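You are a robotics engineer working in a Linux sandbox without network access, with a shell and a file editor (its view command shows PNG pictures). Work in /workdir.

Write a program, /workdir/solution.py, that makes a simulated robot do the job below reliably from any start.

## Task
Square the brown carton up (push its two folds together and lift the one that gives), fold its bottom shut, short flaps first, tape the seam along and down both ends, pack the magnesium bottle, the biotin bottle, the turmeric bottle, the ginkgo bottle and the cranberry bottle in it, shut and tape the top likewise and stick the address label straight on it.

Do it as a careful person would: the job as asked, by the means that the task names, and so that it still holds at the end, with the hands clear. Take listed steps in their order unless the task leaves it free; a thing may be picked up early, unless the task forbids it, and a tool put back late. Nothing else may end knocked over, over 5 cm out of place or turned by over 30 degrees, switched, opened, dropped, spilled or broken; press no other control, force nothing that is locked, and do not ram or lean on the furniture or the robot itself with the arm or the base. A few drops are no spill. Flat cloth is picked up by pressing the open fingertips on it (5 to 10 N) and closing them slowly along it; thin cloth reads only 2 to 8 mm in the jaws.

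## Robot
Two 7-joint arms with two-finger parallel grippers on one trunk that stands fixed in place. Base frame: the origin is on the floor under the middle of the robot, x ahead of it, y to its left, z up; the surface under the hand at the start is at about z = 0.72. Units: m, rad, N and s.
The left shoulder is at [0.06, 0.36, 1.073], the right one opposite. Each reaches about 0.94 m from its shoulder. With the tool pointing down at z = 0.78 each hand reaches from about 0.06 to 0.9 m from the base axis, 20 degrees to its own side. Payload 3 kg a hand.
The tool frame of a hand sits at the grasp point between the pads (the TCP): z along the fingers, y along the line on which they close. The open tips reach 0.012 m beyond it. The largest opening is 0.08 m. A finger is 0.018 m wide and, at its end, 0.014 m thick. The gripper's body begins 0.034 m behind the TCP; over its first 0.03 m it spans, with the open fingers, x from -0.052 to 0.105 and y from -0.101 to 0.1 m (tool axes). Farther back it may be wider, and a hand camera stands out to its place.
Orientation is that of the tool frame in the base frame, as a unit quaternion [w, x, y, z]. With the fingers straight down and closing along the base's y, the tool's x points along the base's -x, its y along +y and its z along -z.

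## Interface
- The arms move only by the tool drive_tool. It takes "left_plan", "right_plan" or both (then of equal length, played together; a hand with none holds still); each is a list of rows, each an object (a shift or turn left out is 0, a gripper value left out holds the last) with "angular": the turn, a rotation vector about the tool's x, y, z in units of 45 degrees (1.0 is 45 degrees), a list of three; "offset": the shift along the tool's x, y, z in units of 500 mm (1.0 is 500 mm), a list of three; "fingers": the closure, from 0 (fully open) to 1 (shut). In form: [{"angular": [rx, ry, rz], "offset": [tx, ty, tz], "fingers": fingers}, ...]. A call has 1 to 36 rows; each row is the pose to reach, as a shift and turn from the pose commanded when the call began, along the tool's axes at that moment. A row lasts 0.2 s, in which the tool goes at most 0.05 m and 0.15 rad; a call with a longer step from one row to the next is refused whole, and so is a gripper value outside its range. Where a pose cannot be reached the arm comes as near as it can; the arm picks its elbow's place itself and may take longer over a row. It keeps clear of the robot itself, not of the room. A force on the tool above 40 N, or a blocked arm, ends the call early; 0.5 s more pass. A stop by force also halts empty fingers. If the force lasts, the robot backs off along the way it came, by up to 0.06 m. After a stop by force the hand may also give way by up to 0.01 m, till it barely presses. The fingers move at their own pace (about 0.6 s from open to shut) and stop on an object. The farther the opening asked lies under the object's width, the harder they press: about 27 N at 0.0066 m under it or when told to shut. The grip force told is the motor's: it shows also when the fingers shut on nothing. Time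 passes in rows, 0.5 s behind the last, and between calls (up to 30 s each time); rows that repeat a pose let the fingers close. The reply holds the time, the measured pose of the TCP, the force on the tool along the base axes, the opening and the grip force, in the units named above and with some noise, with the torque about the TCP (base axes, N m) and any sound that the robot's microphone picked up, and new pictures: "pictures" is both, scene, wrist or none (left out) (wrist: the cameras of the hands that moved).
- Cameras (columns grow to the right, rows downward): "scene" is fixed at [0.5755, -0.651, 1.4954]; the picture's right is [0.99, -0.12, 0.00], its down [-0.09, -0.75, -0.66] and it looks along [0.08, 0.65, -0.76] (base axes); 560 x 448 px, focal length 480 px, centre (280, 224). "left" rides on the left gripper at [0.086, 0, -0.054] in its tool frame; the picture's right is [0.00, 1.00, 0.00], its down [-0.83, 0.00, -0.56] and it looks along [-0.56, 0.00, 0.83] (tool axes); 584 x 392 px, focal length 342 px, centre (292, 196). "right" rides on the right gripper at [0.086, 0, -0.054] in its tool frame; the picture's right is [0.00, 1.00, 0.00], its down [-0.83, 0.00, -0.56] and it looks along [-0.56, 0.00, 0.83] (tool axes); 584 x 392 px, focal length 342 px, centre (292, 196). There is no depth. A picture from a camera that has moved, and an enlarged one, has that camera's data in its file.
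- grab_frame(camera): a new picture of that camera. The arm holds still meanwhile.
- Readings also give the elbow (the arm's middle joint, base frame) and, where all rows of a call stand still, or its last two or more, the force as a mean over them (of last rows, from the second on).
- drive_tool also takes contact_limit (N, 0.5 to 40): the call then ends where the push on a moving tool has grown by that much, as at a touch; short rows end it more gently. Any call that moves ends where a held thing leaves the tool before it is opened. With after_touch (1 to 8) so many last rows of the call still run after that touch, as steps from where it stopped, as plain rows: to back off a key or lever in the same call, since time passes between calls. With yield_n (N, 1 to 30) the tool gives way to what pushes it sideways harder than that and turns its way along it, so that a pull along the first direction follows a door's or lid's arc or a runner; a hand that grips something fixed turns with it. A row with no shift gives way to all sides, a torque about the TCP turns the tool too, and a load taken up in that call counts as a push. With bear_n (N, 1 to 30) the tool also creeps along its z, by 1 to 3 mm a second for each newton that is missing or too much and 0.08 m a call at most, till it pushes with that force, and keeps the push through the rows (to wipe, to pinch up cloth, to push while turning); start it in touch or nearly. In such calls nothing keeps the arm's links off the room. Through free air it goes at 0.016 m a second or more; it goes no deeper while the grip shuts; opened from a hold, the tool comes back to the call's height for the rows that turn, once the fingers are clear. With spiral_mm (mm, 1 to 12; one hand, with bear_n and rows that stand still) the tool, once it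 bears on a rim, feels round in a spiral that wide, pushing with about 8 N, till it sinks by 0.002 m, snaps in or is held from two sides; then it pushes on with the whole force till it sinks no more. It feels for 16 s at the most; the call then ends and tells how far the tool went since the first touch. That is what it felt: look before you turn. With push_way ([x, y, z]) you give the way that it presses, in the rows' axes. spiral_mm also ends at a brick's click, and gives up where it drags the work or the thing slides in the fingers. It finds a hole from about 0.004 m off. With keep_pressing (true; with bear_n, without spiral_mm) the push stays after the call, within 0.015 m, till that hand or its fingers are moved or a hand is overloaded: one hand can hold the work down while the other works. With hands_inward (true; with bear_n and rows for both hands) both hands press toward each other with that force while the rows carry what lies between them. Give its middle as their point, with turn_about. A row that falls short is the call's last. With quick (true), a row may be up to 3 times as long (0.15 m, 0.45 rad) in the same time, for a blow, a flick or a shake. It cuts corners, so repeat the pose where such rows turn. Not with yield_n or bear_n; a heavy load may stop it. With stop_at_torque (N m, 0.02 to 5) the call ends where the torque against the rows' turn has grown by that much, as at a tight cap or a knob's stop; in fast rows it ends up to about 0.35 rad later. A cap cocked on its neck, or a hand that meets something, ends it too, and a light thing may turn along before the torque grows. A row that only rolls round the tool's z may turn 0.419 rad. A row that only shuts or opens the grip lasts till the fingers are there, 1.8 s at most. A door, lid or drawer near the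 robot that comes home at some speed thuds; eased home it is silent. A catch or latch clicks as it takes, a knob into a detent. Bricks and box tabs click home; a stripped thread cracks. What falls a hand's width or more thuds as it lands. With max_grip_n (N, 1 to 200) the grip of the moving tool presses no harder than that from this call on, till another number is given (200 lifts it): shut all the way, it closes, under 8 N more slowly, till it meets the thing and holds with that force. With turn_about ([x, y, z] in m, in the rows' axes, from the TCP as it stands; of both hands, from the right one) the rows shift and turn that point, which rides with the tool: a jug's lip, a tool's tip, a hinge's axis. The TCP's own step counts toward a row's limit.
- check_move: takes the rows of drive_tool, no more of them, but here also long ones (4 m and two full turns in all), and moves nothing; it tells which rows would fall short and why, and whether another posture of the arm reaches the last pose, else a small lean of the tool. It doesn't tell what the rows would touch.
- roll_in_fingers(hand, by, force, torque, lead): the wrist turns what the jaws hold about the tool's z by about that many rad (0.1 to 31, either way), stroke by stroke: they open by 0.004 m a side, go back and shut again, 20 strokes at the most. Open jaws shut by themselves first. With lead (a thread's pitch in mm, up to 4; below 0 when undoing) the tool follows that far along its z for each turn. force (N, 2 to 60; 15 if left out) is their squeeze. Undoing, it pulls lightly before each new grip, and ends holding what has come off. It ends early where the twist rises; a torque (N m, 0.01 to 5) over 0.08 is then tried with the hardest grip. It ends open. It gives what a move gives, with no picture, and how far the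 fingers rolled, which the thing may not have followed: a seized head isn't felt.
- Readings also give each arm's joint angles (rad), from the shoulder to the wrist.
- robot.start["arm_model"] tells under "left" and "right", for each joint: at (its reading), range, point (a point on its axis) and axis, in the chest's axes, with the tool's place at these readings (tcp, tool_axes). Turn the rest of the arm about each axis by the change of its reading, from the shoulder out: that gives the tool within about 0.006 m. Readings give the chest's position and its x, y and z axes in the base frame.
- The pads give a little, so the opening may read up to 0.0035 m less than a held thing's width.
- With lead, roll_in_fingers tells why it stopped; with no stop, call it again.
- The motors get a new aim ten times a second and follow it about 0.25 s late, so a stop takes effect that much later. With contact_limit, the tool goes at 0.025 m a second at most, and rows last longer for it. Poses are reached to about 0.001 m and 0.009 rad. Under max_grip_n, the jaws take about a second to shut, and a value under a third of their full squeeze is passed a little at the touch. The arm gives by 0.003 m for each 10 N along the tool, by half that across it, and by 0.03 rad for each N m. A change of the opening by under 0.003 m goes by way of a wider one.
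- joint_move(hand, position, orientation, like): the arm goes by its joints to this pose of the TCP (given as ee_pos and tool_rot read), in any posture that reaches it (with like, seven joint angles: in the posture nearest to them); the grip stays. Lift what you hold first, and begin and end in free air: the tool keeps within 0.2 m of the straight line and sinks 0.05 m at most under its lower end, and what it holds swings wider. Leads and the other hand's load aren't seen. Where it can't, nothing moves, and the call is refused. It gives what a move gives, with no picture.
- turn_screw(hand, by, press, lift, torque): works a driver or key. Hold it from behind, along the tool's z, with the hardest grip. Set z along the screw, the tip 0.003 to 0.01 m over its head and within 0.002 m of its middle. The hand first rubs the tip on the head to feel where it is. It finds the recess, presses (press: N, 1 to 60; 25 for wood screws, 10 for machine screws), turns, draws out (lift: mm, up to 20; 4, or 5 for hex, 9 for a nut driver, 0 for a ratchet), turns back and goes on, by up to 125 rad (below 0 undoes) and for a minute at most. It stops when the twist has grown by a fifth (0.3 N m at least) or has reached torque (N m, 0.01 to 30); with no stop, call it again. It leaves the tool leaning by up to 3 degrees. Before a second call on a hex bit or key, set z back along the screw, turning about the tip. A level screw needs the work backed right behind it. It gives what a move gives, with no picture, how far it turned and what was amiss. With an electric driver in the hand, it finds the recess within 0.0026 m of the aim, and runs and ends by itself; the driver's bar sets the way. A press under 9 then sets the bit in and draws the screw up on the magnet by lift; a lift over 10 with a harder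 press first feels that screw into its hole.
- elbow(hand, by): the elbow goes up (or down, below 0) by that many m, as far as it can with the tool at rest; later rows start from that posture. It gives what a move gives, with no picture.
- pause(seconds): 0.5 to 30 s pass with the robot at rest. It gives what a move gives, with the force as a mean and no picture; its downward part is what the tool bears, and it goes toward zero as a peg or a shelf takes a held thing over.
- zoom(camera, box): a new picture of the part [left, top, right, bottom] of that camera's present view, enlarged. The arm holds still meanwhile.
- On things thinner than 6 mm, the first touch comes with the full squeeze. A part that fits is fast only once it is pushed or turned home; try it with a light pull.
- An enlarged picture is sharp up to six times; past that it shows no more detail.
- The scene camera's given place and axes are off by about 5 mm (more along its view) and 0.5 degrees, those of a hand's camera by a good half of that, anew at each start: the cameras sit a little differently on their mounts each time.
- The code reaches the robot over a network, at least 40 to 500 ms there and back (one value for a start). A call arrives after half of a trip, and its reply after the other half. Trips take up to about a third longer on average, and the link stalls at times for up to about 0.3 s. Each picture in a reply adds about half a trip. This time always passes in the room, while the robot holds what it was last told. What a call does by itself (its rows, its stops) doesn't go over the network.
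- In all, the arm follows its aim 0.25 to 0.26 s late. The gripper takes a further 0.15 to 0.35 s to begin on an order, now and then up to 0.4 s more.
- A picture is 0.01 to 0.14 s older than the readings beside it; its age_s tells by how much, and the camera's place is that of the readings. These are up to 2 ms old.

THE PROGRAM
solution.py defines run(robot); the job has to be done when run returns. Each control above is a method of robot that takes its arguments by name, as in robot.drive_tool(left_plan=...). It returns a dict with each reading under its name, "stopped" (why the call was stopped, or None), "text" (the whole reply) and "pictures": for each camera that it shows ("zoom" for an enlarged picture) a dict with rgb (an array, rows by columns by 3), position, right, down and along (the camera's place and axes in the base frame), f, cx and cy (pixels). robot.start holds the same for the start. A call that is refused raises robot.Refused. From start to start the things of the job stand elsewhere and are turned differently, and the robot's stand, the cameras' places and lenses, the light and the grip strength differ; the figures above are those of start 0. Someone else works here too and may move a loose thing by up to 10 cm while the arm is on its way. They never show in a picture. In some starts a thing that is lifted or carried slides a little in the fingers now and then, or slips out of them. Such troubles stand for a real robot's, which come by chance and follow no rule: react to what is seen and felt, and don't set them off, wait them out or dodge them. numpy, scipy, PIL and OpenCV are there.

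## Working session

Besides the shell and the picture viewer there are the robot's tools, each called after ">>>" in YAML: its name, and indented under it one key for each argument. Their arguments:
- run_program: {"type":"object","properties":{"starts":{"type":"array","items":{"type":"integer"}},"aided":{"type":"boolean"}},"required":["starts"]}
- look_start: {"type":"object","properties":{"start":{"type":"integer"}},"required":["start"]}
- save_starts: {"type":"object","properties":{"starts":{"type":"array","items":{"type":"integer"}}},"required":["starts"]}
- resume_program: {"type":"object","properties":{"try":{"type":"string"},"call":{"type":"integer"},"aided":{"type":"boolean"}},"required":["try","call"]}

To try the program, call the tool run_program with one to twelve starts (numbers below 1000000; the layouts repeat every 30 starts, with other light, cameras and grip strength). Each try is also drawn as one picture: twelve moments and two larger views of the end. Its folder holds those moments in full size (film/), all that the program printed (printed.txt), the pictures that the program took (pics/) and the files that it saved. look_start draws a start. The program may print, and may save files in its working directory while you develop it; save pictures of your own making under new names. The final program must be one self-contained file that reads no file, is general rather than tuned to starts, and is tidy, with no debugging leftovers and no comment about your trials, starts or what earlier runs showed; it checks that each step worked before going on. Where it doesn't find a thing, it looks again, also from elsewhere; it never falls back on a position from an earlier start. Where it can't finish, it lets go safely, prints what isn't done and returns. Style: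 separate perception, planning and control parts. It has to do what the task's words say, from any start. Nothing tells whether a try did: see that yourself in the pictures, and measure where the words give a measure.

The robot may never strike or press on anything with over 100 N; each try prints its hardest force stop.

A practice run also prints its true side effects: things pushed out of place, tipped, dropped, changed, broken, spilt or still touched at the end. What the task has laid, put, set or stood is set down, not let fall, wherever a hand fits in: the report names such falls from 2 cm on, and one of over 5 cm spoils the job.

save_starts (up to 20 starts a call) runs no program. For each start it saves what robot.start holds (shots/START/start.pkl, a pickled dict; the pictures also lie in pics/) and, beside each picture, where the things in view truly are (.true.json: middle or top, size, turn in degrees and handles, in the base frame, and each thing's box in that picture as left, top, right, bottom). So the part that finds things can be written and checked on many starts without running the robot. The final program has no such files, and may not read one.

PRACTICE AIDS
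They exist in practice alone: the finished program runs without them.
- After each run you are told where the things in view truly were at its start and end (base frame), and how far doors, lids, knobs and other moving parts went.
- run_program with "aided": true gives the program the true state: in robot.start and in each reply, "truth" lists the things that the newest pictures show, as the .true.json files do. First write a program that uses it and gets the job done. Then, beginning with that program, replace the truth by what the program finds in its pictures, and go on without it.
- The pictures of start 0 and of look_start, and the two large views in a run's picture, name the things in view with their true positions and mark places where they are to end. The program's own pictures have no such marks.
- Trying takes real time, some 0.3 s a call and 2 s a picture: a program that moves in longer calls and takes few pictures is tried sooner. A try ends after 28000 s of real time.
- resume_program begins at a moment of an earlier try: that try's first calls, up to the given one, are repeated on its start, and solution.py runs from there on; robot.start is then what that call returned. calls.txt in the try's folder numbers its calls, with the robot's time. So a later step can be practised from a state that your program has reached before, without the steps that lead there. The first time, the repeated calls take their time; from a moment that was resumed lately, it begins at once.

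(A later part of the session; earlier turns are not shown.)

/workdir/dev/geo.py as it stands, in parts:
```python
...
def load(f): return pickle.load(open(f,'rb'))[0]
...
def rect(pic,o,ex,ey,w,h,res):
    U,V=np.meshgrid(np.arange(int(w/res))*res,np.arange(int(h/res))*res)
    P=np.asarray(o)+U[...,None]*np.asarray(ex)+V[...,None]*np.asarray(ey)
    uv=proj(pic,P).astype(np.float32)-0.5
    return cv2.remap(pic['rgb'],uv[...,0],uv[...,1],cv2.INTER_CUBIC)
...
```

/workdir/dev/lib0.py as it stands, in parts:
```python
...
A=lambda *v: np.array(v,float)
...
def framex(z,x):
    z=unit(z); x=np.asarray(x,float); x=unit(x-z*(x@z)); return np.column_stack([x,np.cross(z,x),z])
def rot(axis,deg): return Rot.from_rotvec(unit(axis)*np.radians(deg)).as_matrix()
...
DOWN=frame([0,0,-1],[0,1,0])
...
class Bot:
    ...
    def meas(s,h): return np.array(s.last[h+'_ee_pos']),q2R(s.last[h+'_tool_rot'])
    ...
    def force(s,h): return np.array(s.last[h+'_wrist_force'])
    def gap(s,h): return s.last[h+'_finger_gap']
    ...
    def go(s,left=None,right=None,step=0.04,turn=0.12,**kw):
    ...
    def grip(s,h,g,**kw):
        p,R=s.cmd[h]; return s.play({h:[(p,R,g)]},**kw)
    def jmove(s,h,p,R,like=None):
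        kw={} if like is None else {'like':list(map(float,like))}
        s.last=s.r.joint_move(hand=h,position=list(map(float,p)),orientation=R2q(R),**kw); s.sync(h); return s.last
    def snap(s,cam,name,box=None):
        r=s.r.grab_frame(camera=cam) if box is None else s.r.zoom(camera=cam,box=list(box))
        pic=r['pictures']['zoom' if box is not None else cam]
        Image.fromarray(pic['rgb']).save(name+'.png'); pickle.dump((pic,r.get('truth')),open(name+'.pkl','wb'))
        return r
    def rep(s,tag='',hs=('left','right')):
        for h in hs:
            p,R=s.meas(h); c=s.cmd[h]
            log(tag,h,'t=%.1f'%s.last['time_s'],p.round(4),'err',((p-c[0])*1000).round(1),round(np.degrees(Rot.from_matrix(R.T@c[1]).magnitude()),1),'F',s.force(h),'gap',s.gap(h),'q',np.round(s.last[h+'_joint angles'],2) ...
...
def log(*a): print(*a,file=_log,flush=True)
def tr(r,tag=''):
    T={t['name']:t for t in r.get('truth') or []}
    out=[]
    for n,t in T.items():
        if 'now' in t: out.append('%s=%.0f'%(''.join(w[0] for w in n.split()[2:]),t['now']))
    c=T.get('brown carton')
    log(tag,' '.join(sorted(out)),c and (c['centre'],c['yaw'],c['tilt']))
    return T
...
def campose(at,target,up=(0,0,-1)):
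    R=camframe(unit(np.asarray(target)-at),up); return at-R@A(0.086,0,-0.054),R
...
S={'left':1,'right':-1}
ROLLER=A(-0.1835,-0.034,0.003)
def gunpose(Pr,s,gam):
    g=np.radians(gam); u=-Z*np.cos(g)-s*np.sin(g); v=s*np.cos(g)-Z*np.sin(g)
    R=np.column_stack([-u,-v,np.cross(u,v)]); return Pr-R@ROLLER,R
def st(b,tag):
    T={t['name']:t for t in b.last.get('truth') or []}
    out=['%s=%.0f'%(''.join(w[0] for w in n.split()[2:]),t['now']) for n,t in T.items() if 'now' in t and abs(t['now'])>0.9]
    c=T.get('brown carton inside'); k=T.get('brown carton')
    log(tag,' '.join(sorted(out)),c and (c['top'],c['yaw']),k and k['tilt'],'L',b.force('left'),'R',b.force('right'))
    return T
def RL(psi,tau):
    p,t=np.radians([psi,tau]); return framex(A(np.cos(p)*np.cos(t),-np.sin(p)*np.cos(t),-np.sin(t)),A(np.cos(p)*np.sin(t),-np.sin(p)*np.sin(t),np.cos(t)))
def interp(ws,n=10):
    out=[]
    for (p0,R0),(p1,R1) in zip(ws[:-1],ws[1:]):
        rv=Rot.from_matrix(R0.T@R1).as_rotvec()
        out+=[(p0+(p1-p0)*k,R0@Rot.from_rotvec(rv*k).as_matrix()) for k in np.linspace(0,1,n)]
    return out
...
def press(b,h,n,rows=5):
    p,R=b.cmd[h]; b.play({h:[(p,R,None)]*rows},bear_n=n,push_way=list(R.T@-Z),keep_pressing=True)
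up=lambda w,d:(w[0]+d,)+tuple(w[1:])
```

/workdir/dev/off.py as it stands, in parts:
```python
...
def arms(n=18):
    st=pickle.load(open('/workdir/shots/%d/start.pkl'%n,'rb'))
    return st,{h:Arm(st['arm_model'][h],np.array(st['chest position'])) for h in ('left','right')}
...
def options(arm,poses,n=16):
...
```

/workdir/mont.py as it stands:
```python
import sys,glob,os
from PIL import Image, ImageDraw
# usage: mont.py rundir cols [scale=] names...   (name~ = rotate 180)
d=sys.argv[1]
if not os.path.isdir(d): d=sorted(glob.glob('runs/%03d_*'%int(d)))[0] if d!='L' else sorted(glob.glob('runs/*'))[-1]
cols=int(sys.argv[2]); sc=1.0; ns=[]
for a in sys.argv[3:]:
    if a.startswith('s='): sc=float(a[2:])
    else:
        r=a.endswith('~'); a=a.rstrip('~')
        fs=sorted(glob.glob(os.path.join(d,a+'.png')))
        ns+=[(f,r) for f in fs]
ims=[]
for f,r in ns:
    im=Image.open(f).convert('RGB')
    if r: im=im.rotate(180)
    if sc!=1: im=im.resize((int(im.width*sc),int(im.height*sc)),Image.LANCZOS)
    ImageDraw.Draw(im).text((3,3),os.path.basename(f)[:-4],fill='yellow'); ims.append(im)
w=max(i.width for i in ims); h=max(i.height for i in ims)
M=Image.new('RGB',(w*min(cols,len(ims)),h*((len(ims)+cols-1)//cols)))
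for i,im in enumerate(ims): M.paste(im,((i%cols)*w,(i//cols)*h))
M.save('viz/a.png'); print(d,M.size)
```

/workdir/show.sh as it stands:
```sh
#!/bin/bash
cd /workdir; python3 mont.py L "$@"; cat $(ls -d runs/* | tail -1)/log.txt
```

>>> resume_program:
  try: "048_start18"
  call: 280
  aided: true

```text
start 18: the program ran to its end; ended at 631 s after 25 calls; force stops 0; side effects: order carton back top is still touched; order carton front top is still touched; order gun is still touched; picture: runs/049_start18/film.png
truly, at the start (base frame, m): brown carton middle [0.735, -0.06, 0.722], turned -90.0 degrees; magnesium bottle middle [0.625, 0.125, 0.764], turned -80.0 degrees; brown carton inside top [0.685, -0.06, 0.798], turned -90.0 degrees; biotin bottle middle [0.655, 0.21, 0.758], turned -105.0 degrees; turmeric bottle middle [0.715, 0.125, 0.763], turned -65.0 degrees; ginkgo bottle middle [0.755, 0.21, 0.761], turned -90.0 degrees; cranberry bottle middle [0.805, 0.125, 0.762], turned -98.0 degrees; address label middle [0.93, 0.165, 0.795], turned -90.0 degrees; brown carton back bottom flap middle [0.641, -0.21, 0.731], turned to 0.0 degrees (shut 90.0, open 0.0); brown carton front bottom flap middle [0.641, -0.06, 0.722], turned to 0.0 degrees (shut 90.0, open 0.0); brown carton left bottom flap middle [0.645, -0.03, 0.728], turned to 0.0 degrees (shut 90.0, open 0.0); brown carton back wall middle [0.735, -0.21, 0.731], turned to 178.0 degrees (shut 90.0, open 0.0); brown carton right wall middle [0.735, -0.24, 0.724], turned to 2.0 degrees (shut 90.0, open 0.0); brown carton left wall middle [0.735, -0.03, 0.728], turned to 2.0 degrees (shut 90.0, open 0.0); display hook middle [0.721, 0.363, 0.755], turned -90.0 degrees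; stand post middle [0.815, 0.375, 0.809], turned -90.0 degrees
truly, at the end (base frame, m): address label middle [0.93, 0.165, 0.795], turned -90.0 degrees; brown carton left top flap middle [0.561, -0.117, 0.829], turned to 90.0 degrees (shut 90.0, open 0.0); brown carton front top flap middle [0.625, -0.078, 0.833], turned to 90.3 degrees (shut 90.0, open 0.0); brown carton back top flap middle [0.633, -0.155, 0.833], turned to 90.3 degrees (shut 90.0, open 0.0); red tape gun middle [0.825, -0.114, 1.01], turned 61.0 degrees; brown carton left wall middle [0.522, -0.12, 0.777], turned to 87.7 degrees (shut 90.0, open 0.0); brown carton back wall middle [0.634, -0.193, 0.777], turned to 92.3 degrees (shut 90.0, open 0.0); brown carton right top flap middle [0.698, -0.116, 0.829], turned to 90.0 degrees (shut 90.0, open 0.0); brown carton right wall middle [0.736, -0.114, 0.777], turned to 87.7 degrees (shut 90.0, open 0.0); leaflet middle [1.124, -0.155, 0.853], turned -90.0 degrees; label feeder middle [0.956, 0.165, 0.757], turned -90.0 degrees
truly, parts that move: brown carton back bottom flap turns from 90 (shut) to 0 (open) degrees: 0 at the start, 0 to 90 on the way, 90 at the end; brown carton front bottom flap turns from 90 (shut) to 0 (open) degrees: 0 at the start, 0 to 90 on the way, 90 at the end; brown carton left bottom flap turns from 90 (shut) to 0 (open) degrees: 0 at the start, 0 to 89.7 on the way, 89.7 at the end; brown carton back wall turns from 90 (shut) to 0 (open) degrees: 178 at the start, 92.3 to 178 on the way, 92.3 at the end; brown carton right wall turns from 90 (shut) to 0 (open) degrees: 2 at the start, 2 to 87.7 on the way, 87.7 at the end; brown carton left wall turns from 90 (shut) to 0 (open) degrees: 2 at the start, 2 to 87.7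 on the way, 87.7 at the end; brown carton front top flap turns from 90 (shut) to 0 (open) degrees: -91.7 at the start, -109.1 to 90.3 on the way, 90.3 at the end; brown carton left top flap turns from 90 (shut) to 0 (open) degrees: 0 at the start, 0 to 102.6 on the way, 90 at the end
```

```bash
cd /workdir; ./show.sh 3 s0 s1 s2 s3 l0 r0
```

```text
runs/049_start18 (1752, 896)
under btf=-92 bw=92 fbf=90 ftf=-109 ltf=103 lw=88 rtf=101 rw=88 None 90 L [-5.   1.7 13.7] R [ 0.   0.5 -0.2]
rl btf=87 bw=92 fbf=90 ftf=-109 ltf=103 lw=88 rtf=101 rw=88 None 90 L [-4.7  1.  15. ] R [ 0.2 -1.5  4.2]
pressed btf=91 bw=92 fbf=90 ftf=-109 ltf=103 lw=88 rtf=101 rw=88 None 90 L [-3.4  0.2 13.6] R [-2.2 -0.8 12.1]
under btf=90 bw=92 fbf=90 ftf=-92 ltf=90 lw=88 rtf=90 rw=88 None 90 L [ 0.8  0.2 -0.5] R [-1.5  0.2 14. ]
ll btf=90 bw=92 fbf=90 ftf=89 ltf=90 lw=88 rtf=90 rw=88 None 90 L [0.2 0.8 4.1] R [-3.4 -1.3 15. ]
free btf=90 bw=92 fbf=90 ftf=14 ltf=90 lw=88 rtf=90 rw=88 None 90 L [ 0.6  0.1 -0.5] R [-1.2  0.2 14.1]
pre btf=90 bw=92 fbf=90 ftf=14 ltf=90 lw=88 rtf=90 rw=88 None 90 L [-0.3 -0.7  0.1] R [-1.3 -1.5 14.1]
sweep btf=90 bw=92 fbf=90 ftf=47 ltf=90 lw=88 rtf=90 rw=88 None 90 L [0.7 1.8 2.1] R [-0.6 -0.4 13.5]
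sweep btf=90 bw=92 fbf=90 ftf=89 ltf=90 lw=88 rtf=90 rw=88 None 90 L [ 0.  -2.2  5.4] R [-1.6  0.  13.8]
hold btf=90 bw=92 fbf=90 ftf=90 ltf=90 lw=88 rtf=90 rw=88 None 90 L [-1.   3.1 21.4] R [-0.3  0.1 13.4]
away btf=90 bw=92 fbf=90 ftf=90 ltf=90 lw=88 rtf=90 rw=88 None 90 L [-2.9  3.  20.7] R [ 0.7  0.3 -0.2]
 btf=90 bw=92 fbf=90 ftf=90 ltf=90 lw=88 rtf=90 rw=88 ([0.624, -0.04, 0.777], 2.0, 90)
{'name': 'red tape gun', 'centre': [0.781, -0.429, 0.749], 'size': [0.307, 0.125, 0.058], 'yaw': 10.0, 'tilt': 0, 'foot_top_z': [0.72, 0.778], 'handles': [[0.692, -0.462, 0.749]]}
up right t=625.0 [ 0.7883 -0.2813  1.0999] err [-1.7 -1.3 -0.1] 0.6 F [ 0.5  0.  -4.5] gap 0.022 q [-0.17  0.78 -0.04  1.25  1.51  1.75  1.09]
pre right t=627.7 [ 0.8073 -0.1167  1.0542] err [-1.7 -0.2  0.7] 0.4 F [ 0.1  0.1 -3.2] gap 0.022 q [0.04 0.88 0.03 1.2  1.58 1.51 1.05]
free right F [ 0.3 -0.4 -3.6] T [-0.02, 0.09, 0.02] gap 0.022 45.3
```

View /workdir/viz/a.png

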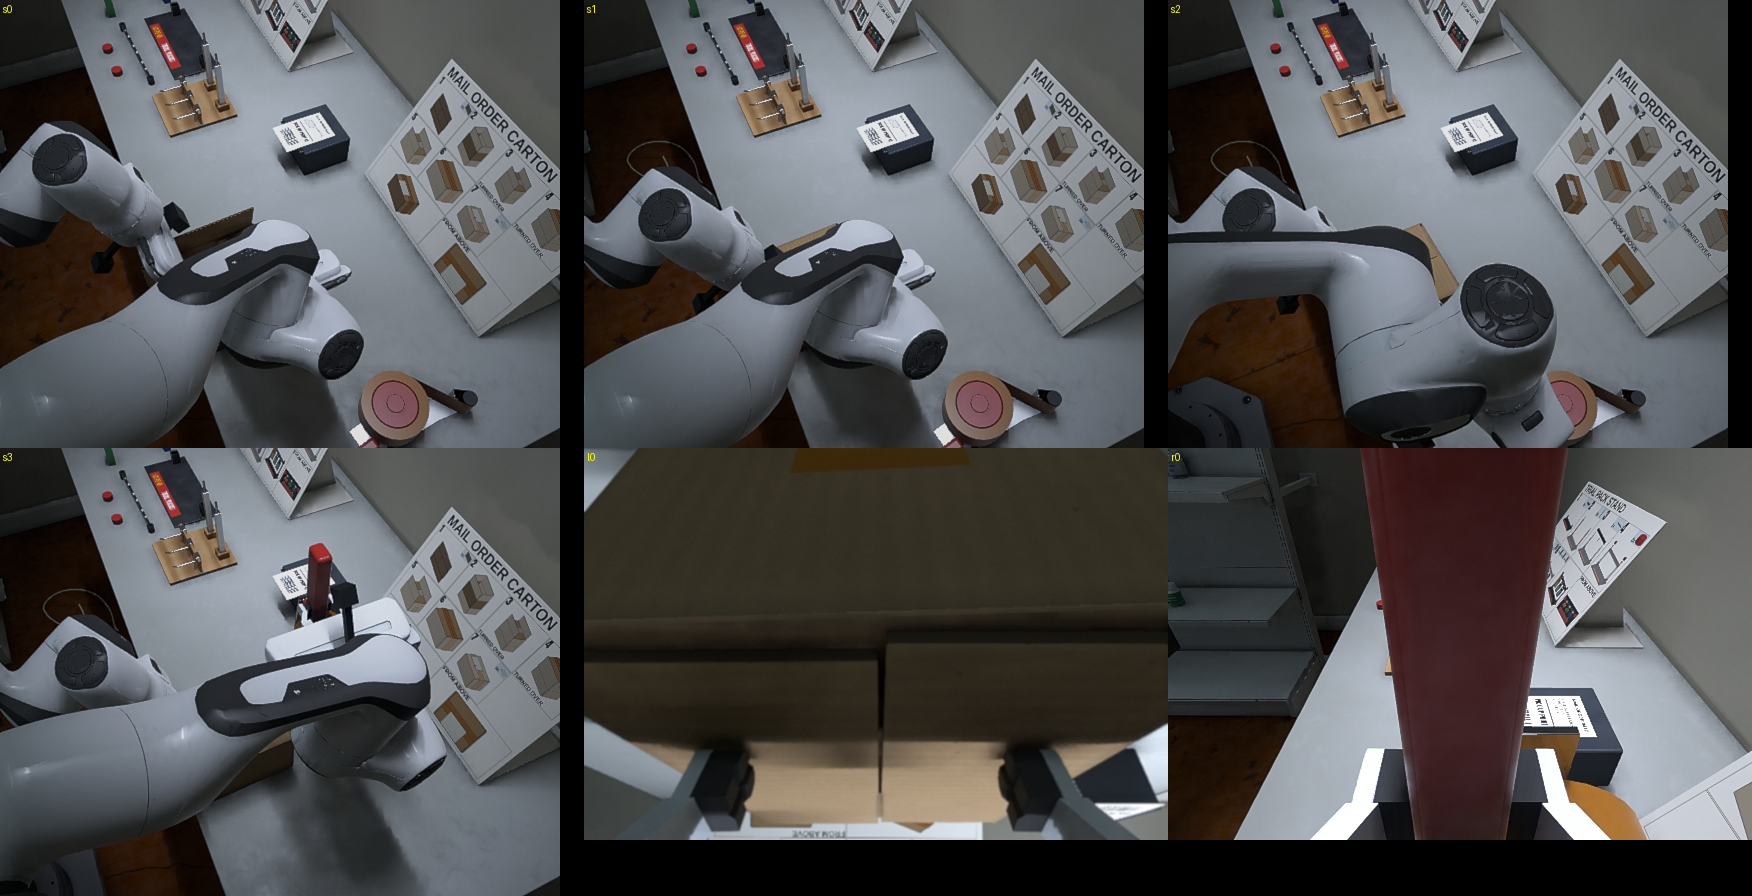

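```bash
cd /workdir; tail -n 4 runs/049_*/calls.txt; sed -i 's/ROLLER=A(-0.1835,-0.034,0.003)/ROLLER=A(-0.1875,-0.031,0.003)/' dev/lib0.py; cat > dev/e1.py <<'E'
def main(b):
    c=A(0.629,-0.117,0.8347); C=rot(Z,1.5); L=0.1084; r=0.012; k=0.004
    G=lambda x,z,gam=0: gunpose(c+C@A(x,0,z),-C@X,gam)
    W=lambda p,R,g=None:(c+C@p,C@R,g)
    b.go(right=[G(L+0.04,0.03),G(L+0.04,-0.048),G(L+r+0.012,-0.048)])
    b.last=b.r.pause(seconds=1); log(b.last['text']); F0=b.force('right')*0+A(0,0,-4.3)
    b.go(right=G(L+r-0.012,-0.048),contact_limit=2.5,step=0.003)
    p,R=b.cmd['right']; x=(C.T@(p+R@ROLLER-c))[0]; off=A(x-(L+r)-0.002,-0.0015); log('touch',off)
    def step(x,z,th,gam,want):
        nonlocal off
        n=A(np.cos(np.radians(th)),np.sin(np.radians(th)))
        w=G(x+off[0],z+off[1],gam); b.go(right=[w],step=0.008,turn=0.06)
        F=C.T@(b.force('right')-F0); f=F[[0,2]]@n
        off=off+n*np.clip((f-want)*(0.0004*abs(n[0])+0.0002*abs(n[1])),-0.002,0.002)
        log('%.3f %.3f th%d F %.1f t %.1f'%(x,z,th,f,F[[0,2]]@A(-n[1],n[0])),(off*1000).round(1),b.force('left'))
    for z in (-0.048,-0.048,-0.048,-0.036,-0.024,-0.012,-k): step(L+r,z,0,0,5.5)
    for th in (20,40,60,80): step(L-k+(r+k)*np.cos(np.radians(th)),-k+(r+k)*np.sin(np.radians(th)),th,0,5.5)
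    for x in (0.098,0.09,0.075,0.06,0.045): step(x,r,90,0,7)
    p=b.cmd['left'][0]
    R=RL(90,25); tip=lambda z:W(A(0,0.058,z)-R@A(-0.009,0,0.012),R,0.08)
    b.go(left=[(p+0.04*Z,),(p+A(-0.01,0.1,0.07),),(p+A(-0.01,0.14,0.07),RL(120,60)),tip(0.04),tip(0.004)]); st(b,'side')
    press(b,'left',20,8); st(b,'hold')
    for x in np.linspace(0.045,-0.1,9): step(x,r,90,np.interp(-x,[-0.045,0.09],[0,70]),7)
    for th in (100,120,140,160,180): step(-L+k+(r+k)*np.cos(np.radians(th)),-k+(r+k)*np.sin(np.radians(th)),th,70,5.5)
    for z in (-0.01,-0.02,-0.03,-0.04,-0.05,-0.06): step(-L-r,z,180,70,5.5)
    b.rep()
    b.go(right=[G(-L-0.05,-0.055,65),G(-L-0.08,0.0,60),G(-L-0.08,0.1,40)],step=0.01); st(b,'cut'); b.snap('left','l0')
    b.go(left=(b.cmd['left'][0]+A(0,0.05,0.08),)); st(b,'free')
    Rg=rot(Z,10)@DOWN; g=A(0.779,-0.428,0.749)+rot(Z,10)@A(-0.045,-0.017,0.003)
    b.go(right=[(A(0.5,-0.4,1.1),gunpose(Z,-X,90)[1]),(A(0.6,-0.43,1.0),DOWN),(g+0.08*Z,Rg),(g+0.012*Z,)])
    b.go(right=(g-0.004*Z,),step=0.004,contact_limit=3)
    b.grip('right',0.05); b.go(right=[(g+0.1*Z,),(A(0.5,-0.45,1.05),)]); tr(b.snap('scene','s0'))
    b.jmove('left',*campose(A(0.40,0.0,1.0),c-0.08*X)); b.r.pause(seconds=0.5); b.snap('left','l1')
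E
cat dev/lib0.py dev/e1.py > solution.py
```

```text
302 629.5 s pause
303 629.8 s grab_frame
304 630.2 s grab_frame
305 630.8 s grab_frame
```

>>> resume_program:
  try: "049_start18"
  call: 302
  aided: true

```text
start 18: the program ran to its end; ended at 718 s after 52 calls; force stops 0; side effects: none; picture: runs/050_start18/film.png
truly, at the start (base frame, m): brown carton middle [0.735, -0.06, 0.722], turned -90.0 degrees; magnesium bottle middle [0.625, 0.125, 0.764], turned -80.0 degrees; brown carton inside top [0.685, -0.06, 0.798], turned -90.0 degrees; biotin bottle middle [0.655, 0.21, 0.758], turned -105.0 degrees; turmeric bottle middle [0.715, 0.125, 0.763], turned -65.0 degrees; ginkgo bottle middle [0.755, 0.21, 0.761], turned -90.0 degrees; cranberry bottle middle [0.805, 0.125, 0.762], turned -98.0 degrees; address label middle [0.93, 0.165, 0.795], turned -90.0 degrees; brown carton back bottom flap middle [0.641, -0.21, 0.731], turned to 0.0 degrees (shut 90.0, open 0.0); brown carton front bottom flap middle [0.641, -0.06, 0.722], turned to 0.0 degrees (shut 90.0, open 0.0); brown carton left bottom flap middle [0.645, -0.03, 0.728], turned to 0.0 degrees (shut 90.0, open 0.0); brown carton back wall middle [0.735, -0.21, 0.731], turned to 178.0 degrees (shut 90.0, open 0.0); brown carton right wall middle [0.735, -0.24, 0.724], turned to 2.0 degrees (shut 90.0, open 0.0); brown carton left wall middle [0.735, -0.03, 0.728], turned to 2.0 degrees (shut 90.0, open 0.0); display hook middle [0.721, 0.363, 0.755], turned -90.0 degrees; stand post middle [0.815, 0.375, 0.809], turned -90.0 degrees
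truly, at the end (base frame, m): brown carton middle [0.623, -0.037, 0.777], turned 2.0 degrees; address label middle [0.93, 0.165, 0.795], turned -90.0 degrees; brown carton left top flap middle [0.561, -0.115, 0.829], turned to 90.0 degrees (shut 90.0, open 0.0); brown carton front top flap middle [0.625, -0.075, 0.833], turned to 90.3 degrees (shut 90.0, open 0.0); brown carton left wall middle [0.523, -0.118, 0.777], turned to 87.7 degrees (shut 90.0, open 0.0); brown carton back top flap middle [0.634, -0.152, 0.833], turned to 90.2 degrees (shut 90.0, open 0.0); brown carton right top flap middle [0.698, -0.112, 0.829], turned to 90.0 degrees (shut 90.0, open 0.0); brown carton back wall middle [0.635, -0.19, 0.777], turned to 92.3 degrees (shut 90.0, open 0.0); brown carton front bottom flap middle [0.625, -0.075, 0.722], turned to 90.0 degrees (shut 90.0, open 0.0); brown carton back bottom flap middle [0.634, -0.152, 0.722], turned to 90.0 degrees (shut 90.0, open 0.0); brown carton right wall middle [0.736, -0.11, 0.777], turned to 87.7 degrees (shut 90.0, open 0.0); red tape gun middle [0.775, -0.429, 0.749], turned 10.0 degrees
truly, parts that move: brown carton back bottom flap turns from 90 (shut) to 0 (open) degrees: 0 at the start, 0 to 90 on the way, 90 at the end; brown carton front bottom flap turns from 90 (shut) to 0 (open) degrees: 0 at the start, 0 to 90 on the way, 90 at the end; brown carton left bottom flap turns from 90 (shut) to 0 (open) degrees: 0 at the start, 0 to 89.7 on the way, 89.7 at the end; brown carton back wall turns from 90 (shut) to 0 (open) degrees: 178 at the start, 92.3 to 178 on the way, 92.3 at the end; brown carton right wall turns from 90 (shut) to 0 (open) degrees: 2 at the start, 2 to 87.7 on the way, 87.7 at the end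; brown carton left wall turns from 90 (shut) to 0 (open) degrees: 2 at the start, 2 to 87.7 on the way, 87.7 at the end; brown carton right top flap turns from 90 (shut) to 0 (open) degrees: 101.1 at the start, 90 to 101.1 on the way, 90 at the end; brown carton front top flap turns from 90 (shut) to 0 (open) degrees: -108.4 at the start, -109.1 to 90.3 on the way, 90.3 at the end
```

```bash
cd /workdir; ./show.sh 3 s0 l0 l1
```

```text
runs/050_start18 (1752, 448)
time_s: 633.7
left_ee_pos: [0.5805, -0.1193, 0.8488]
left_tool_rot: [0.176, -0.009, 0.984, 0.001]
left_wrist_force: [-2.7, 3.7, 20.9]
left_mean force: [-2.69, 3.03, 20.54]
left_still pressing with: 20
left_ft_torque: [0.16, 0.13, 0.01]
left_finger_gap: 0.0795
left_grasp_force: 0.1
left_joint angles: [0.789, 0.681, -0.03, 1.744, -0.478, 0.513, 1.183]
left_elbow: [0.2476, 0.1735, 1.2667]
right_ee_pos: [0.7951, -0.1159, 0.9736]
right_tool_rot: [0.507, -0.492, -0.507, -0.494]
right_wrist_force: [0.6, -0.2, -4.5]
right_mean force: [0.0, -0.06, -4.12]
right_ft_torque: [0.0, 0.06, 0.0]
right_finger_gap: 0.0219
right_grasp_force: 45.0
right_joint angles: [0.021, 0.988, 0.051, 1.199, 1.548, 1.531, 0.955]
right_elbow: [0.3682, -0.3511, 1.1786]
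chest position: [-0.0003, -0.0, 1.073]
chest axes: [[1.0, 0.0, 0.0003], [0.0, 1.0, -0.0001], [-0.0003, 0.0001, 1.0]]
TEXT ['heard: rip', "stopped in row 7 (right hand): the force on the tool changed by as much as was asked; the commanded pose now lies on the row's lin"]
touch [ 0.0009674 -0.0015   ]
0.120 -0.048 th0 F 3.7 t -0.6 [ 0.3 -1.5] [-2.8  2.9 21.2]
0.120 -0.048 th0 F 4.4 t -0.9 [-0.2 -1.5] [-1.9  2.9 20.1]
0.120 -0.048 th0 F 4.2 t 0.6 [-0.7 -1.5] [-2.7  3.  20. ]
TEXT ['heard: rip']
0.120 -0.036 th0 F 3.9 t -0.4 [-1.3 -1.5] [-3.3  3.3 21.1]
0.120 -0.024 th0 F 4.6 t -0.3 [-1.7 -1.5] [-2.5  2.8 20.8]
TEXT ['heard: rip']
0.120 -0.012 th0 F 4.3 t 0.6 [-2.2 -1.5] [-1.7  3.  20. ]
0.120 -0.004 th0 F 5.6 t -0.2 [-2.1 -1.5] [-3.5  3.2 20.8]
TEXT ['heard: rip']
0.119 0.001 th20 F 4.9 t 1.3 [-2.4 -1.6] [-2.   2.8 19.6]
0.117 0.006 th40 F 3.8 t -0.4 [-2.9 -2.1] [-0.7  2.4 19.5]
0.112 0.010 th60 F 6.8 t 1.4 [-2.7 -1.6] [-1.8  2.1 20.4]
0.107 0.012 th80 F 3.6 t 0.3 [-2.8 -2.1] [-2.2  3.  20. ]
0.098 0.012 th90 F 3.2 t 0.7 [-2.8 -2.9] [-2.   2.3 19.6]
0.090 0.012 th90 F 4.0 t -0.4 [-2.8 -3.5] [-1.7  2.5 20.7]
0.075 0.012 th90 F 2.8 t 0.5 [-2.8 -4.3] [-1.6  2.1 20.5]
TEXT ['heard: rip']
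0.060 0.012 th90 F 5.7 t -0.5 [-2.8 -4.6] [-1.9  2.5 20.6]
TEXT ['heard: rip']
0.045 0.012 th90 F 7.6 t -0.5 [-2.8 -4.5] [-1.7  2.8 21.4]
side btf=90 fbf=90 ftf=90 lbf=90 ltf=90 lw=88 rtf=90 rw=88 None 90 L [-3.1  0.4 16.5] R [ 1.8 -0.6  3.5]
hold btf=90 fbf=90 ftf=90 lbf=90 ltf=90 lw=88 rtf=90 rw=88 None 90 L [-2.5  2.1 18.9] R [ 0.5 -1.2  2.7]
0.045 0.012 th90 F 7.2 t -0.6 [-2.8 -4.4] [-2.7  1.1 18.5]
TEXT ['heard: rip']
0.027 0.012 th90 F 6.7 t -1.6 [-2.8 -4.5] [-2.3  1.2 20.1]
TEXT ['heard: rip']
0.009 0.012 th90 F 9.3 t -0.9 [-2.8 -4. ] [-2.6  1.1 20.6]
TEXT ['heard: rip']
-0.009 0.012 th90 F 7.6 t 0.2 [-2.8 -3.9] [-2.9  1.7 21.4]
TEXT ['heard: rip']
-0.028 0.012 th90 F 6.3 t -0.2 [-2.8 -4.1] [-3.2  1.9 20.6]
TEXT ['heard: rip']
-0.046 0.012 th90 F 5.2 t -0.2 [-2.8 -4.4] [-3.2  2.6 21.3]
TEXT ['heard: rip']
-0.064 0.012 th90 F 5.5 t -0.2 [-2.8 -4.7] [-2.6  2.  19.8]
TEXT ['heard: rip']
-0.082 0.012 th90 F 4.6 t 0.7 [-2.8 -5.2] [-1.9  2.1 20. ]
TEXT ['heard: rip']
-0.100 0.012 th90 F 4.6 t 0.4 [-2.8 -5.7] [-3.3  1.9 20.9]
-0.107 0.012 th100 F 1.2 t -0.8 [-2.6 -6.8] [-1.9  1.6 20.1]
-0.112 0.010 th120 F -0.6 t -1.4 [-1.6 -8.5] [-1.8  2.6 20.9]
-0.117 0.006 th140 F 0.7 t -0.4 [-0.1 -9.8] [-2.5  2.3 21.3]
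-0.119 0.001 th160 F 0.8 t -0.4 [  1.8 -10.5] [-3.1  2.4 21.7]
-0.120 -0.004 th180 F -0.7 t -0.6 [  3.8 -10.5] [-2.5  2.1 20.5]
-0.120 -0.010 th180 F 0.4 t 0.2 [  5.8 -10.5] [-1.9  1.8 21.3]
-0.120 -0.020 th180 F 2.5 t -0.2 [  7.  -10.5] [-2.   1.9 20.2]
TEXT ['heard: rip']
-0.120 -0.030 th180 F 4.0 t -0.2 [  7.6 -10.5] [-1.2  2.1 19.5]
-0.120 -0.040 th180 F 5.0 t -0.6 [  7.8 -10.5] [-1.1  1.2 20.4]
TEXT ['heard: snap, rip']
-0.120 -0.050 th180 F 5.4 t -0.3 [  7.8 -10.5] [-2.2  1.3 21. ]
-0.120 -0.060 th180 F 5.3 t -1.3 [  7.9 -10.5] [-1.7  1.2 19.9]
 left t=690.7 [ 0.6279 -0.0505  0.8475] err [ 0.4 -0.1  0. ] 0.0 F [-1.7  1.2 19.9] gap 0.0802 q [0.06 0.8  0.48 1.78 1.45 0.7  0.71]
 right t=690.7 [ 0.3478 -0.1274  0.8636] err [-3.2 -0.1  6.2] 1.6 F [-5.3 -0.1 -3. ] gap 0.0219 q [ 0.05  0.4   0.04  2.71  1.62  1.56 -1.16]
TEXT ['heard: snap']
cut btf=90 fbf=90 ftf=90 lbf=90 ltf=90 lw=88 rtf=90 rw=88 None 90 L [-1.7  1.3 20.2] R [-0.6  0.  -4. ]
free btf=90 bw=92 fbf=90 ftf=90 lbf=90 ltf=90 lw=88 rtf=90 rw=88 None 90 L [-0.2  0.2  0.5] R [ 0.7 -0.4 -3.9]
TEXT ["stopped in row 4 (right hand): the force on the tool changed by as much as was asked; the commanded pose now lies on the row's lin"]
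 bbf=90 btf=90 bw=92 fbf=90 ftf=90 lbf=90 ltf=90 lw=88 rtf=90 rw=88 ([0.623, -0.037, 0.777], 2.0, 90)
```

View /workdir/viz/a.png

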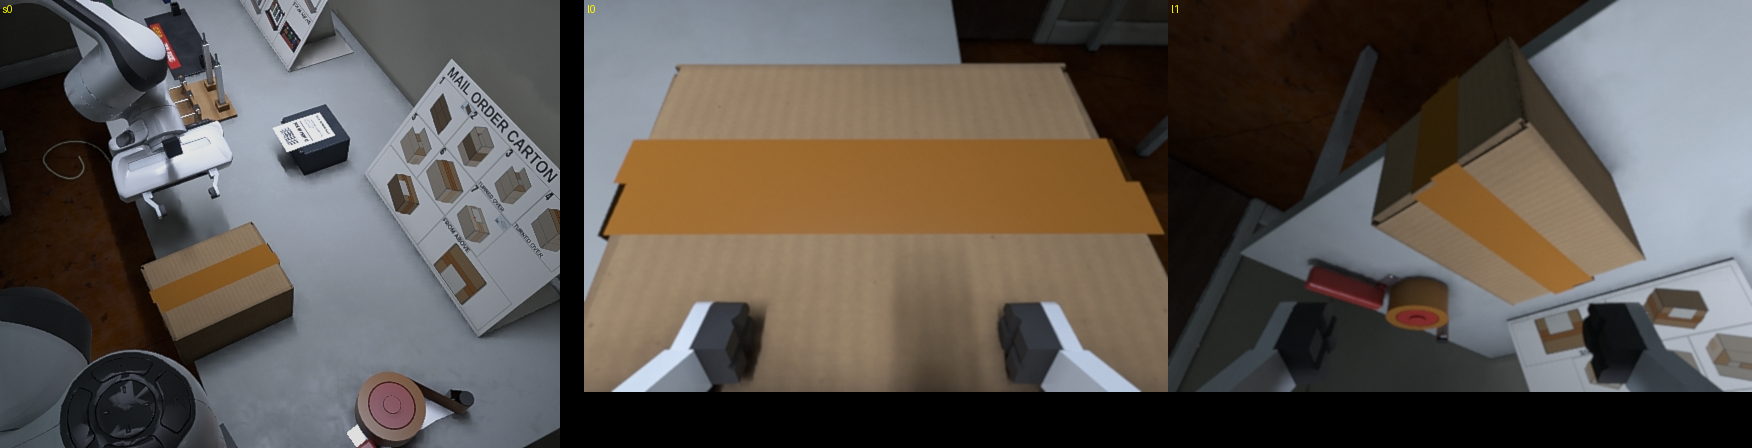

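```bash
cd /workdir; python3 - <<'E'
import sys; sys.path.insert(0,'dev')
from geo import *
pic=load('runs/050_start18/l1.pkl')
im=rect(pic,[0.521,-0.02,0.85],[0.035,-1,0],[0,0,-1],0.19,0.14,0.00025)
Image.fromarray(np.clip(im*3.0,0,255).astype(np.uint8)).save('viz/a.png')
E
tail -n 22 runs/050_*/calls.txt | head -n 12
```

```text
333 679.9 s drive_tool
334 680.8 s drive_tool
335 681.9 s drive_tool
336 682.9 s drive_tool
337 683.9 s drive_tool
338 684.8 s drive_tool
339 686.0 s drive_tool
340 687.2 s drive_tool
341 688.3 s drive_tool
342 689.5 s drive_tool
343 690.7 s drive_tool
344 697.5 s drive_tool
```

View /workdir/viz/a.png

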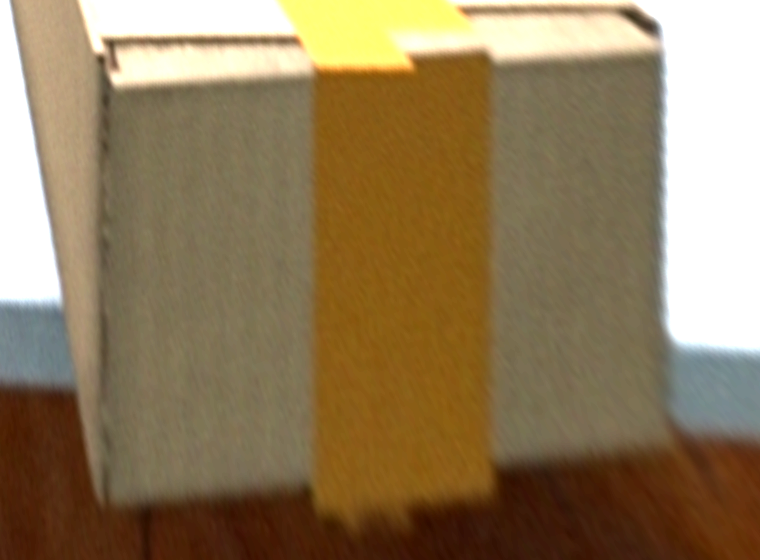

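```bash
cd /workdir; python3 - <<'E'
exec(open('dev/off.py').read())
st,arm=arms(18)
for side in (1,-1):
    def LP(t,yaw=0): 
        t=np.radians(t); return rot(Z,yaw)@framex(A(np.cos(t),0,-np.sin(t)),side*Y)
    print(side)
    options(arm['left'],interp([(A(0.88,0.165,0.80),LP(32)),(A(0.75,0.165,0.9),LP(32)),(A(0.57,-0.08,0.9),LP(45)),(A(0.57,-0.08,0.85),LP(55))]))
E
cat > dev/e1.py <<'E'
def LP(t,yaw=0,side=1):
    t=np.radians(t); return rot(Z,yaw)@framex(A(np.cos(t),0,-np.sin(t)),side*Y)
def lab(b,tag):
    r=b.snap('scene',tag); T={t['name']:t for t in r['truth']}; t=T.get('address label'); log(tag,t and (t['centre'],t['yaw'],t['tilt'],t['foot_top_z']),b.meas('left')[0],b.force('left'),b.gap('left'))
def main(b):
    R=LP(32); tip=A(0.888,0.165,0.795); P=tip-0.012*R[:,2]
    b.jmove('right',*campose(A(0.82,-0.12,0.90),A(0.85,0.165,0.80),up=(0,0,1)))
    b.go(left=(A(0.5,0.15,1.05),DOWN))
    b.jmove('left',A(0.7,0.165,0.92),R,like=[0.0,0.6,0,2.0,0,0.4,-0.7]); b.rep('',['left'])
    b.go(left=[(P-0.06*R[:,2],R,0.04),(P,)],step=0.02); b.snap('right','r0',[172,116,412,277]); b.snap('left','l0')
    b.grip('left',0.0); lab(b,'s0'); b.snap('right','r1',[172,116,412,277])
    for k,d in enumerate((A(-0.02,0,0.005),A(-0.06,0,0.015),A(-0.11,0,0.03),A(-0.14,0,0.08))):
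        b.go(left=(P+d,),step=0.01); lab(b,'s%d'%(k+1)); b.snap('right','r%d'%(k+2))
    b.snap('left','l1')
E
cat dev/lib0.py dev/e1.py > solution.py; tail -n 2 runs/050_*/calls.txt
```

```text
1
  ok [ 0.34  1.23 -0.31  0.98 -1.91  0.04  0.71] -> [ 0.45  0.62  0.3   1.9  -1.37  0.54  0.28] margin 0.50 j5 elbow [0.37 0.27 1.11]
  ok [-2.29 -1.6   2.17  0.99  1.93  0.07 -2.3 ] -> [-1.31 -1.18  2.06  1.91  1.19  0.4  -1.38] margin 0.11 j2 elbow [0.32 0.17 1.02]
  ok [-0.31  1.37  0.85  1.16 -2.41  0.53  0.14] -> [ 0.18  0.7   0.62  1.89 -1.53  0.7   0.3 ] margin 0.39 j2 elbow [0.38 0.4  1.08]
  ok [ 0.04  1.19  0.24  1.07 -2.14  0.27  0.46] -> [ 0.31  0.65  0.46  1.89 -1.45  0.62  0.3 ] margin 0.52 j5 elbow [0.38 0.33 1.11]
  ok [-2.51 -1.34  2.52  1.27  0.05 -0.28 -0.88] -> [-1.69 -0.76  2.41  2.02 -0.11  0.12 -0.5 ] margin 0.07 j6 elbow [0.35 0.21 1.08]
  ok [ 0.61  1.33 -0.52  1.26  0.29 -0.28 -1.18] -> [ 1.63  0.91 -0.86  1.99  0.59  0.17 -1.03] margin 0.07 j6 elbow [0.35 0.21 1.08]
  fail [ 0.54  1.39 -0.28  0.94  1.35 -0.25 -2.41]
  ok [ 0.68  1.41 -0.92  1.18 -0.68 -0.28  0.06] -> [ 1.39  0.73 -0.69  2.01 -0.31  0.14 -0.35] margin 0.06 j6 elbow [0.35 0.21 1.07]
  fail [ 2.71 -1.53 -2.05  1.2  -2.54  0.64 -0.03]
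-1
  fail [ 0.53  1.38 -0.25  0.96  1.27 -0.26  0.79]
  ok [-2.4  -1.49  2.44  0.93  1.77 -0.07  0.72] -> [-1.26 -1.29  1.98  1.9   1.32  0.5   1.71] margin 0.21 j2 elbow [0.33 0.18 1.04]
  ok [-0.21  1.29  0.66  1.13 -2.32  0.44 -2.89] -> [ 0.37  0.63  0.39  1.89 -1.42  0.58 -2.85] margin 0.47 j2 elbow [0.39 0.38 1.1 ]
  fail [ 2.76 -1.45 -2.15  1.18 -2.48  0.59 -3.1 ]
  fail [ 0.55  1.33 -0.34  1.16  0.74 -0.28  1.39]
  ok [ 0.2   1.19 -0.03  1.02 -2.03  0.16 -2.55] -> [ 0.55  0.6   0.18  1.9  -1.31  0.49 -2.88] margin 0.49 j5 elbow [0.38 0.3  1.11]
  fail [-2.51 -1.46  2.12  0.95 -1.29 -0.26 -2.37]
  fail [ 0.64  1.45 -1.01  0.96 -1.28 -0.26 -2.39]
  fail [ 0.68  1.42 -0.95  1.15 -0.77 -0.28 -2.97]
353 717.6 s pause
354 717.9 s grab_frame
```

```bash
cd /workdir; sed -i 's/like=\[0.0,0.6,0,2.0,0,0.4,-0.7\]/like=[0.04,0.8,0.24,1.6,-2.0,0.4,0.4]/' dev/e1.py; cat dev/lib0.py dev/e1.py > solution.py
```

```text
(no output)
```

>>> resume_program:
  try: "050_start18"
  call: 354
  aided: true

```text
start 18: the program ran to its end; ended at 718 s after 1 calls; force stops 0; side effects: none; picture: runs/051_start18/film.png
truly, at the start (base frame, m): brown carton middle [0.735, -0.06, 0.722], turned -90.0 degrees; magnesium bottle middle [0.625, 0.125, 0.764], turned -80.0 degrees; brown carton inside top [0.685, -0.06, 0.798], turned -90.0 degrees; biotin bottle middle [0.655, 0.21, 0.758], turned -105.0 degrees; turmeric bottle middle [0.715, 0.125, 0.763], turned -65.0 degrees; ginkgo bottle middle [0.755, 0.21, 0.761], turned -90.0 degrees; cranberry bottle middle [0.805, 0.125, 0.762], turned -98.0 degrees; address label middle [0.93, 0.165, 0.795], turned -90.0 degrees; brown carton back bottom flap middle [0.641, -0.21, 0.731], turned to 0.0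 degrees (shut 90.0, open 0.0); brown carton front bottom flap middle [0.641, -0.06, 0.722], turned to 0.0 degrees (shut 90.0, open 0.0); brown carton left bottom flap middle [0.645, -0.03, 0.728], turned to 0.0 degrees (shut 90.0, open 0.0); brown carton back wall middle [0.735, -0.21, 0.731], turned to 178.0 degrees (shut 90.0, open 0.0); brown carton right wall middle [0.735, -0.24, 0.724], turned to 2.0 degrees (shut 90.0, open 0.0); brown carton left wall middle [0.735, -0.03, 0.728], turned to 2.0 degrees (shut 90.0, open 0.0); display hook middle [0.721, 0.363, 0.755], turned -90.0 degrees; stand post middle [0.815, 0.375, 0.809], turned -90.0 degrees
truly, at the end (base frame, m): brown carton middle [0.623, -0.037, 0.777], turned 2.0 degrees; address label middle [0.93, 0.165, 0.795], turned -90.0 degrees; brown carton left top flap middle [0.561, -0.115, 0.829], turned to 90.0 degrees (shut 90.0, open 0.0); brown carton front top flap middle [0.625, -0.075, 0.833], turned to 90.3 degrees (shut 90.0, open 0.0); brown carton left wall middle [0.523, -0.118, 0.777], turned to 87.7 degrees (shut 90.0, open 0.0); brown carton back top flap middle [0.634, -0.152, 0.833], turned to 90.2 degrees (shut 90.0, open 0.0); brown carton right top flap middle [0.698, -0.112, 0.829], turned to 90.0 degrees (shut 90.0, open 0.0); brown carton back wall middle [0.635, -0.19, 0.777], turned to 92.3 degrees (shut 90.0, open 0.0); brown carton front bottom flap middle [0.625, -0.075, 0.722], turned to 90.0 degrees (shut 90.0, open 0.0); brown carton back bottom flap middle [0.634, -0.152, 0.722], turned to 90.0 degrees (shut 90.0, open 0.0); brown carton right wall middle [0.736, -0.11, 0.777], turned to 87.7 degrees (shut 90.0, open 0.0); red tape gun middle [0.775, -0.429, 0.749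], turned 10.0 degrees
truly, parts that move: brown carton back bottom flap turns from 90 (shut) to 0 (open) degrees: 0 at the start, 0 to 90 on the way, 90 at the end; brown carton front bottom flap turns from 90 (shut) to 0 (open) degrees: 0 at the start, 0 to 90 on the way, 90 at the end; brown carton left bottom flap turns from 90 (shut) to 0 (open) degrees: 0 at the start, 0 to 0 on the way, 0 at the end; brown carton back wall turns from 90 (shut) to 0 (open) degrees: 178 at the start, 92.3 to 178 on the way, 92.3 at the end; brown carton right wall turns from 90 (shut) to 0 (open) degrees: 2 at the start, 2 to 87.7 on the way, 87.7 at the end; brown carton left wall turns from 90 (shut) to 0 (open) degrees: 2 at the start, 2 to 87.7 on the way, 87.7 at the end; brown carton left top flap turns from 90 (shut) to 0 (open) degrees: 90 at the start, 90 to 90 on the way, 90 at the end; brown carton front top flap turns from 90 (shut) to 0 (open) degrees: 90.3 at the start, 90.3 to 90.3 on the way, 90.3 at the end
```

```bash
cd /workdir; ./show.sh 3 s=0.8 l0 r0 r1 r2 r3 r4 r5 l1 s4
```

```text
REFUSED it found no way there; nothing moved b.jmove('right',*campose(A(0.82,-0.12,0.90),A(0.85,0.165,0.80),up=(0,0,1)))Traceback (most recent call last):
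  File "/workdir/mont.py", line 19, in <module>
    w=max(i.width for i in ims); h=max(i.height for i in ims)
ValueError: max() iterable argument is empty
```

View /workdir/viz/a.png

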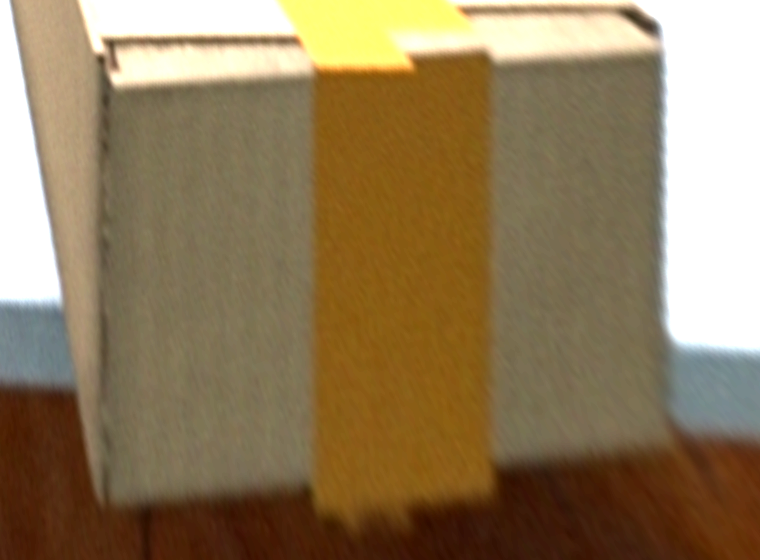

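```bash
cd /workdir; python3 - <<'E'
s=open('dev/e1.py').read()
s=s.replace("    b.jmove('right',*campose(A(0.82,-0.12,0.90),A(0.85,0.165,0.80),up=(0,0,1)))\n    b.go(left=(A(0.5,0.15,1.05),DOWN))\n",
"    b.go(left=(b.cmd['left'][0]+A(0,0.15,0.1),))\n    w=campose(A(0.85,-0.12,0.87),A(0.85,0.165,0.80)); b.jmove('right',A(0.75,-0.3,1.05),w[1]); b.go(right=[up(w,0.1*Z),w])\n")
open('dev/e1.py','w').write(s)
E
cat dev/lib0.py dev/e1.py > solution.py
```

```text
(no output)
```

>>> resume_program:
  try: "050_start18"
  call: 354
  aided: true

```text
start 18: the program ran to its end; ended at 726 s after 3 calls; force stops 0; side effects: none; picture: runs/052_start18/film.png
truly, at the start (base frame, m): brown carton middle [0.735, -0.06, 0.722], turned -90.0 degrees; magnesium bottle middle [0.625, 0.125, 0.764], turned -80.0 degrees; brown carton inside top [0.685, -0.06, 0.798], turned -90.0 degrees; biotin bottle middle [0.655, 0.21, 0.758], turned -105.0 degrees; turmeric bottle middle [0.715, 0.125, 0.763], turned -65.0 degrees; ginkgo bottle middle [0.755, 0.21, 0.761], turned -90.0 degrees; cranberry bottle middle [0.805, 0.125, 0.762], turned -98.0 degrees; address label middle [0.93, 0.165, 0.795], turned -90.0 degrees; brown carton back bottom flap middle [0.641, -0.21, 0.731], turned to 0.0 degrees (shut 90.0, open 0.0); brown carton front bottom flap middle [0.641, -0.06, 0.722], turned to 0.0 degrees (shut 90.0, open 0.0); brown carton left bottom flap middle [0.645, -0.03, 0.728], turned to 0.0 degrees (shut 90.0, open 0.0); brown carton back wall middle [0.735, -0.21, 0.731], turned to 178.0 degrees (shut 90.0, open 0.0); brown carton right wall middle [0.735, -0.24, 0.724], turned to 2.0 degrees (shut 90.0, open 0.0); brown carton left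 wall middle [0.735, -0.03, 0.728], turned to 2.0 degrees (shut 90.0, open 0.0); display hook middle [0.721, 0.363, 0.755], turned -90.0 degrees; stand post middle [0.815, 0.375, 0.809], turned -90.0 degrees
truly, at the end (base frame, m): brown carton middle [0.623, -0.037, 0.777], turned 2.0 degrees; address label middle [0.93, 0.165, 0.795], turned -90.0 degrees; brown carton right top flap middle [0.698, -0.112, 0.829], turned to 90.0 degrees (shut 90.0, open 0.0); brown carton right wall middle [0.736, -0.11, 0.777], turned to 87.7 degrees (shut 90.0, open 0.0); brown carton front top flap middle [0.625, -0.075, 0.833], turned to 90.3 degrees (shut 90.0, open 0.0); brown carton back top flap middle [0.634, -0.152, 0.833], turned to 90.2 degrees (shut 90.0, open 0.0); brown carton left top flap middle [0.561, -0.115, 0.829], turned to 90.0 degrees (shut 90.0, open 0.0); brown carton back wall middle [0.635, -0.19, 0.777], turned to 92.3 degrees (shut 90.0, open 0.0); label feeder middle [0.956, 0.165, 0.757], turned -90.0 degrees; brown carton front bottom flap middle [0.625, -0.075, 0.722], turned to 90.0 degrees (shut 90.0, open 0.0); leaflet middle [1.124, -0.155, 0.853], turned -90.0 degrees; brown carton left wall middle [0.523, -0.118, 0.777], turned to 87.7 degrees (shut 90.0, open 0.0)
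truly, parts that move: brown carton back bottom flap turns from 90 (shut) to 0 (open) degrees: 0 at the start, 0 to 90 on the way, 90 at the end; brown carton front bottom flap turns from 90 (shut) to 0 (open) degrees: 0 at the start, 0 to 90 on the way, 90 at the end; brown carton left bottom flap turns from 90 (shut) to 0 (open) degrees: 0 at the start, 0 to 0 on the way, 0 at the end; brown carton back wall turns from 90 (shut) to 0 (open) degrees: 178 at the start, 92.3 to 178 on the way, 92.3 at the end; brown carton right wall turns from 90 (shut) to 0 (open) degrees: 2 at the start, 2 to 87.7 on the way, 87.7 at the end; brown carton left wall turns from 90 (shut) to 0 (open) degrees: 2 at the start, 2 to 87.7 on the way, 87.7 at the end; brown carton left top flap turns from 90 (shut) to 0 (open) degrees: 90 at the start, 90 to 90 on the way, 90 at the end; brown carton front top flap turns from 90 (shut) to 0 (open) degrees: 90.3 at the start, 90.3 to 90.3 on the way, 90.3 at the end
```

```bash
cd /workdir; ./show.sh 3 s=0.8 l0 r0~ r1~ r2~ r3~ r4~ r5~ l1 s4
```

```text
SHORT right [ -6.4 -22.5 106.7]
right hand out of reach, approached as far as the arm can: row 8 (row 8: the arm is stretched; short by 0.024 m and 0.0 rad)
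STOPTraceback (most recent call last):
  File "/workdir/mont.py", line 19, in <module>
    w=max(i.width for i in ims); h=max(i.height for i in ims)
ValueError: max() iterable argument is empty
```

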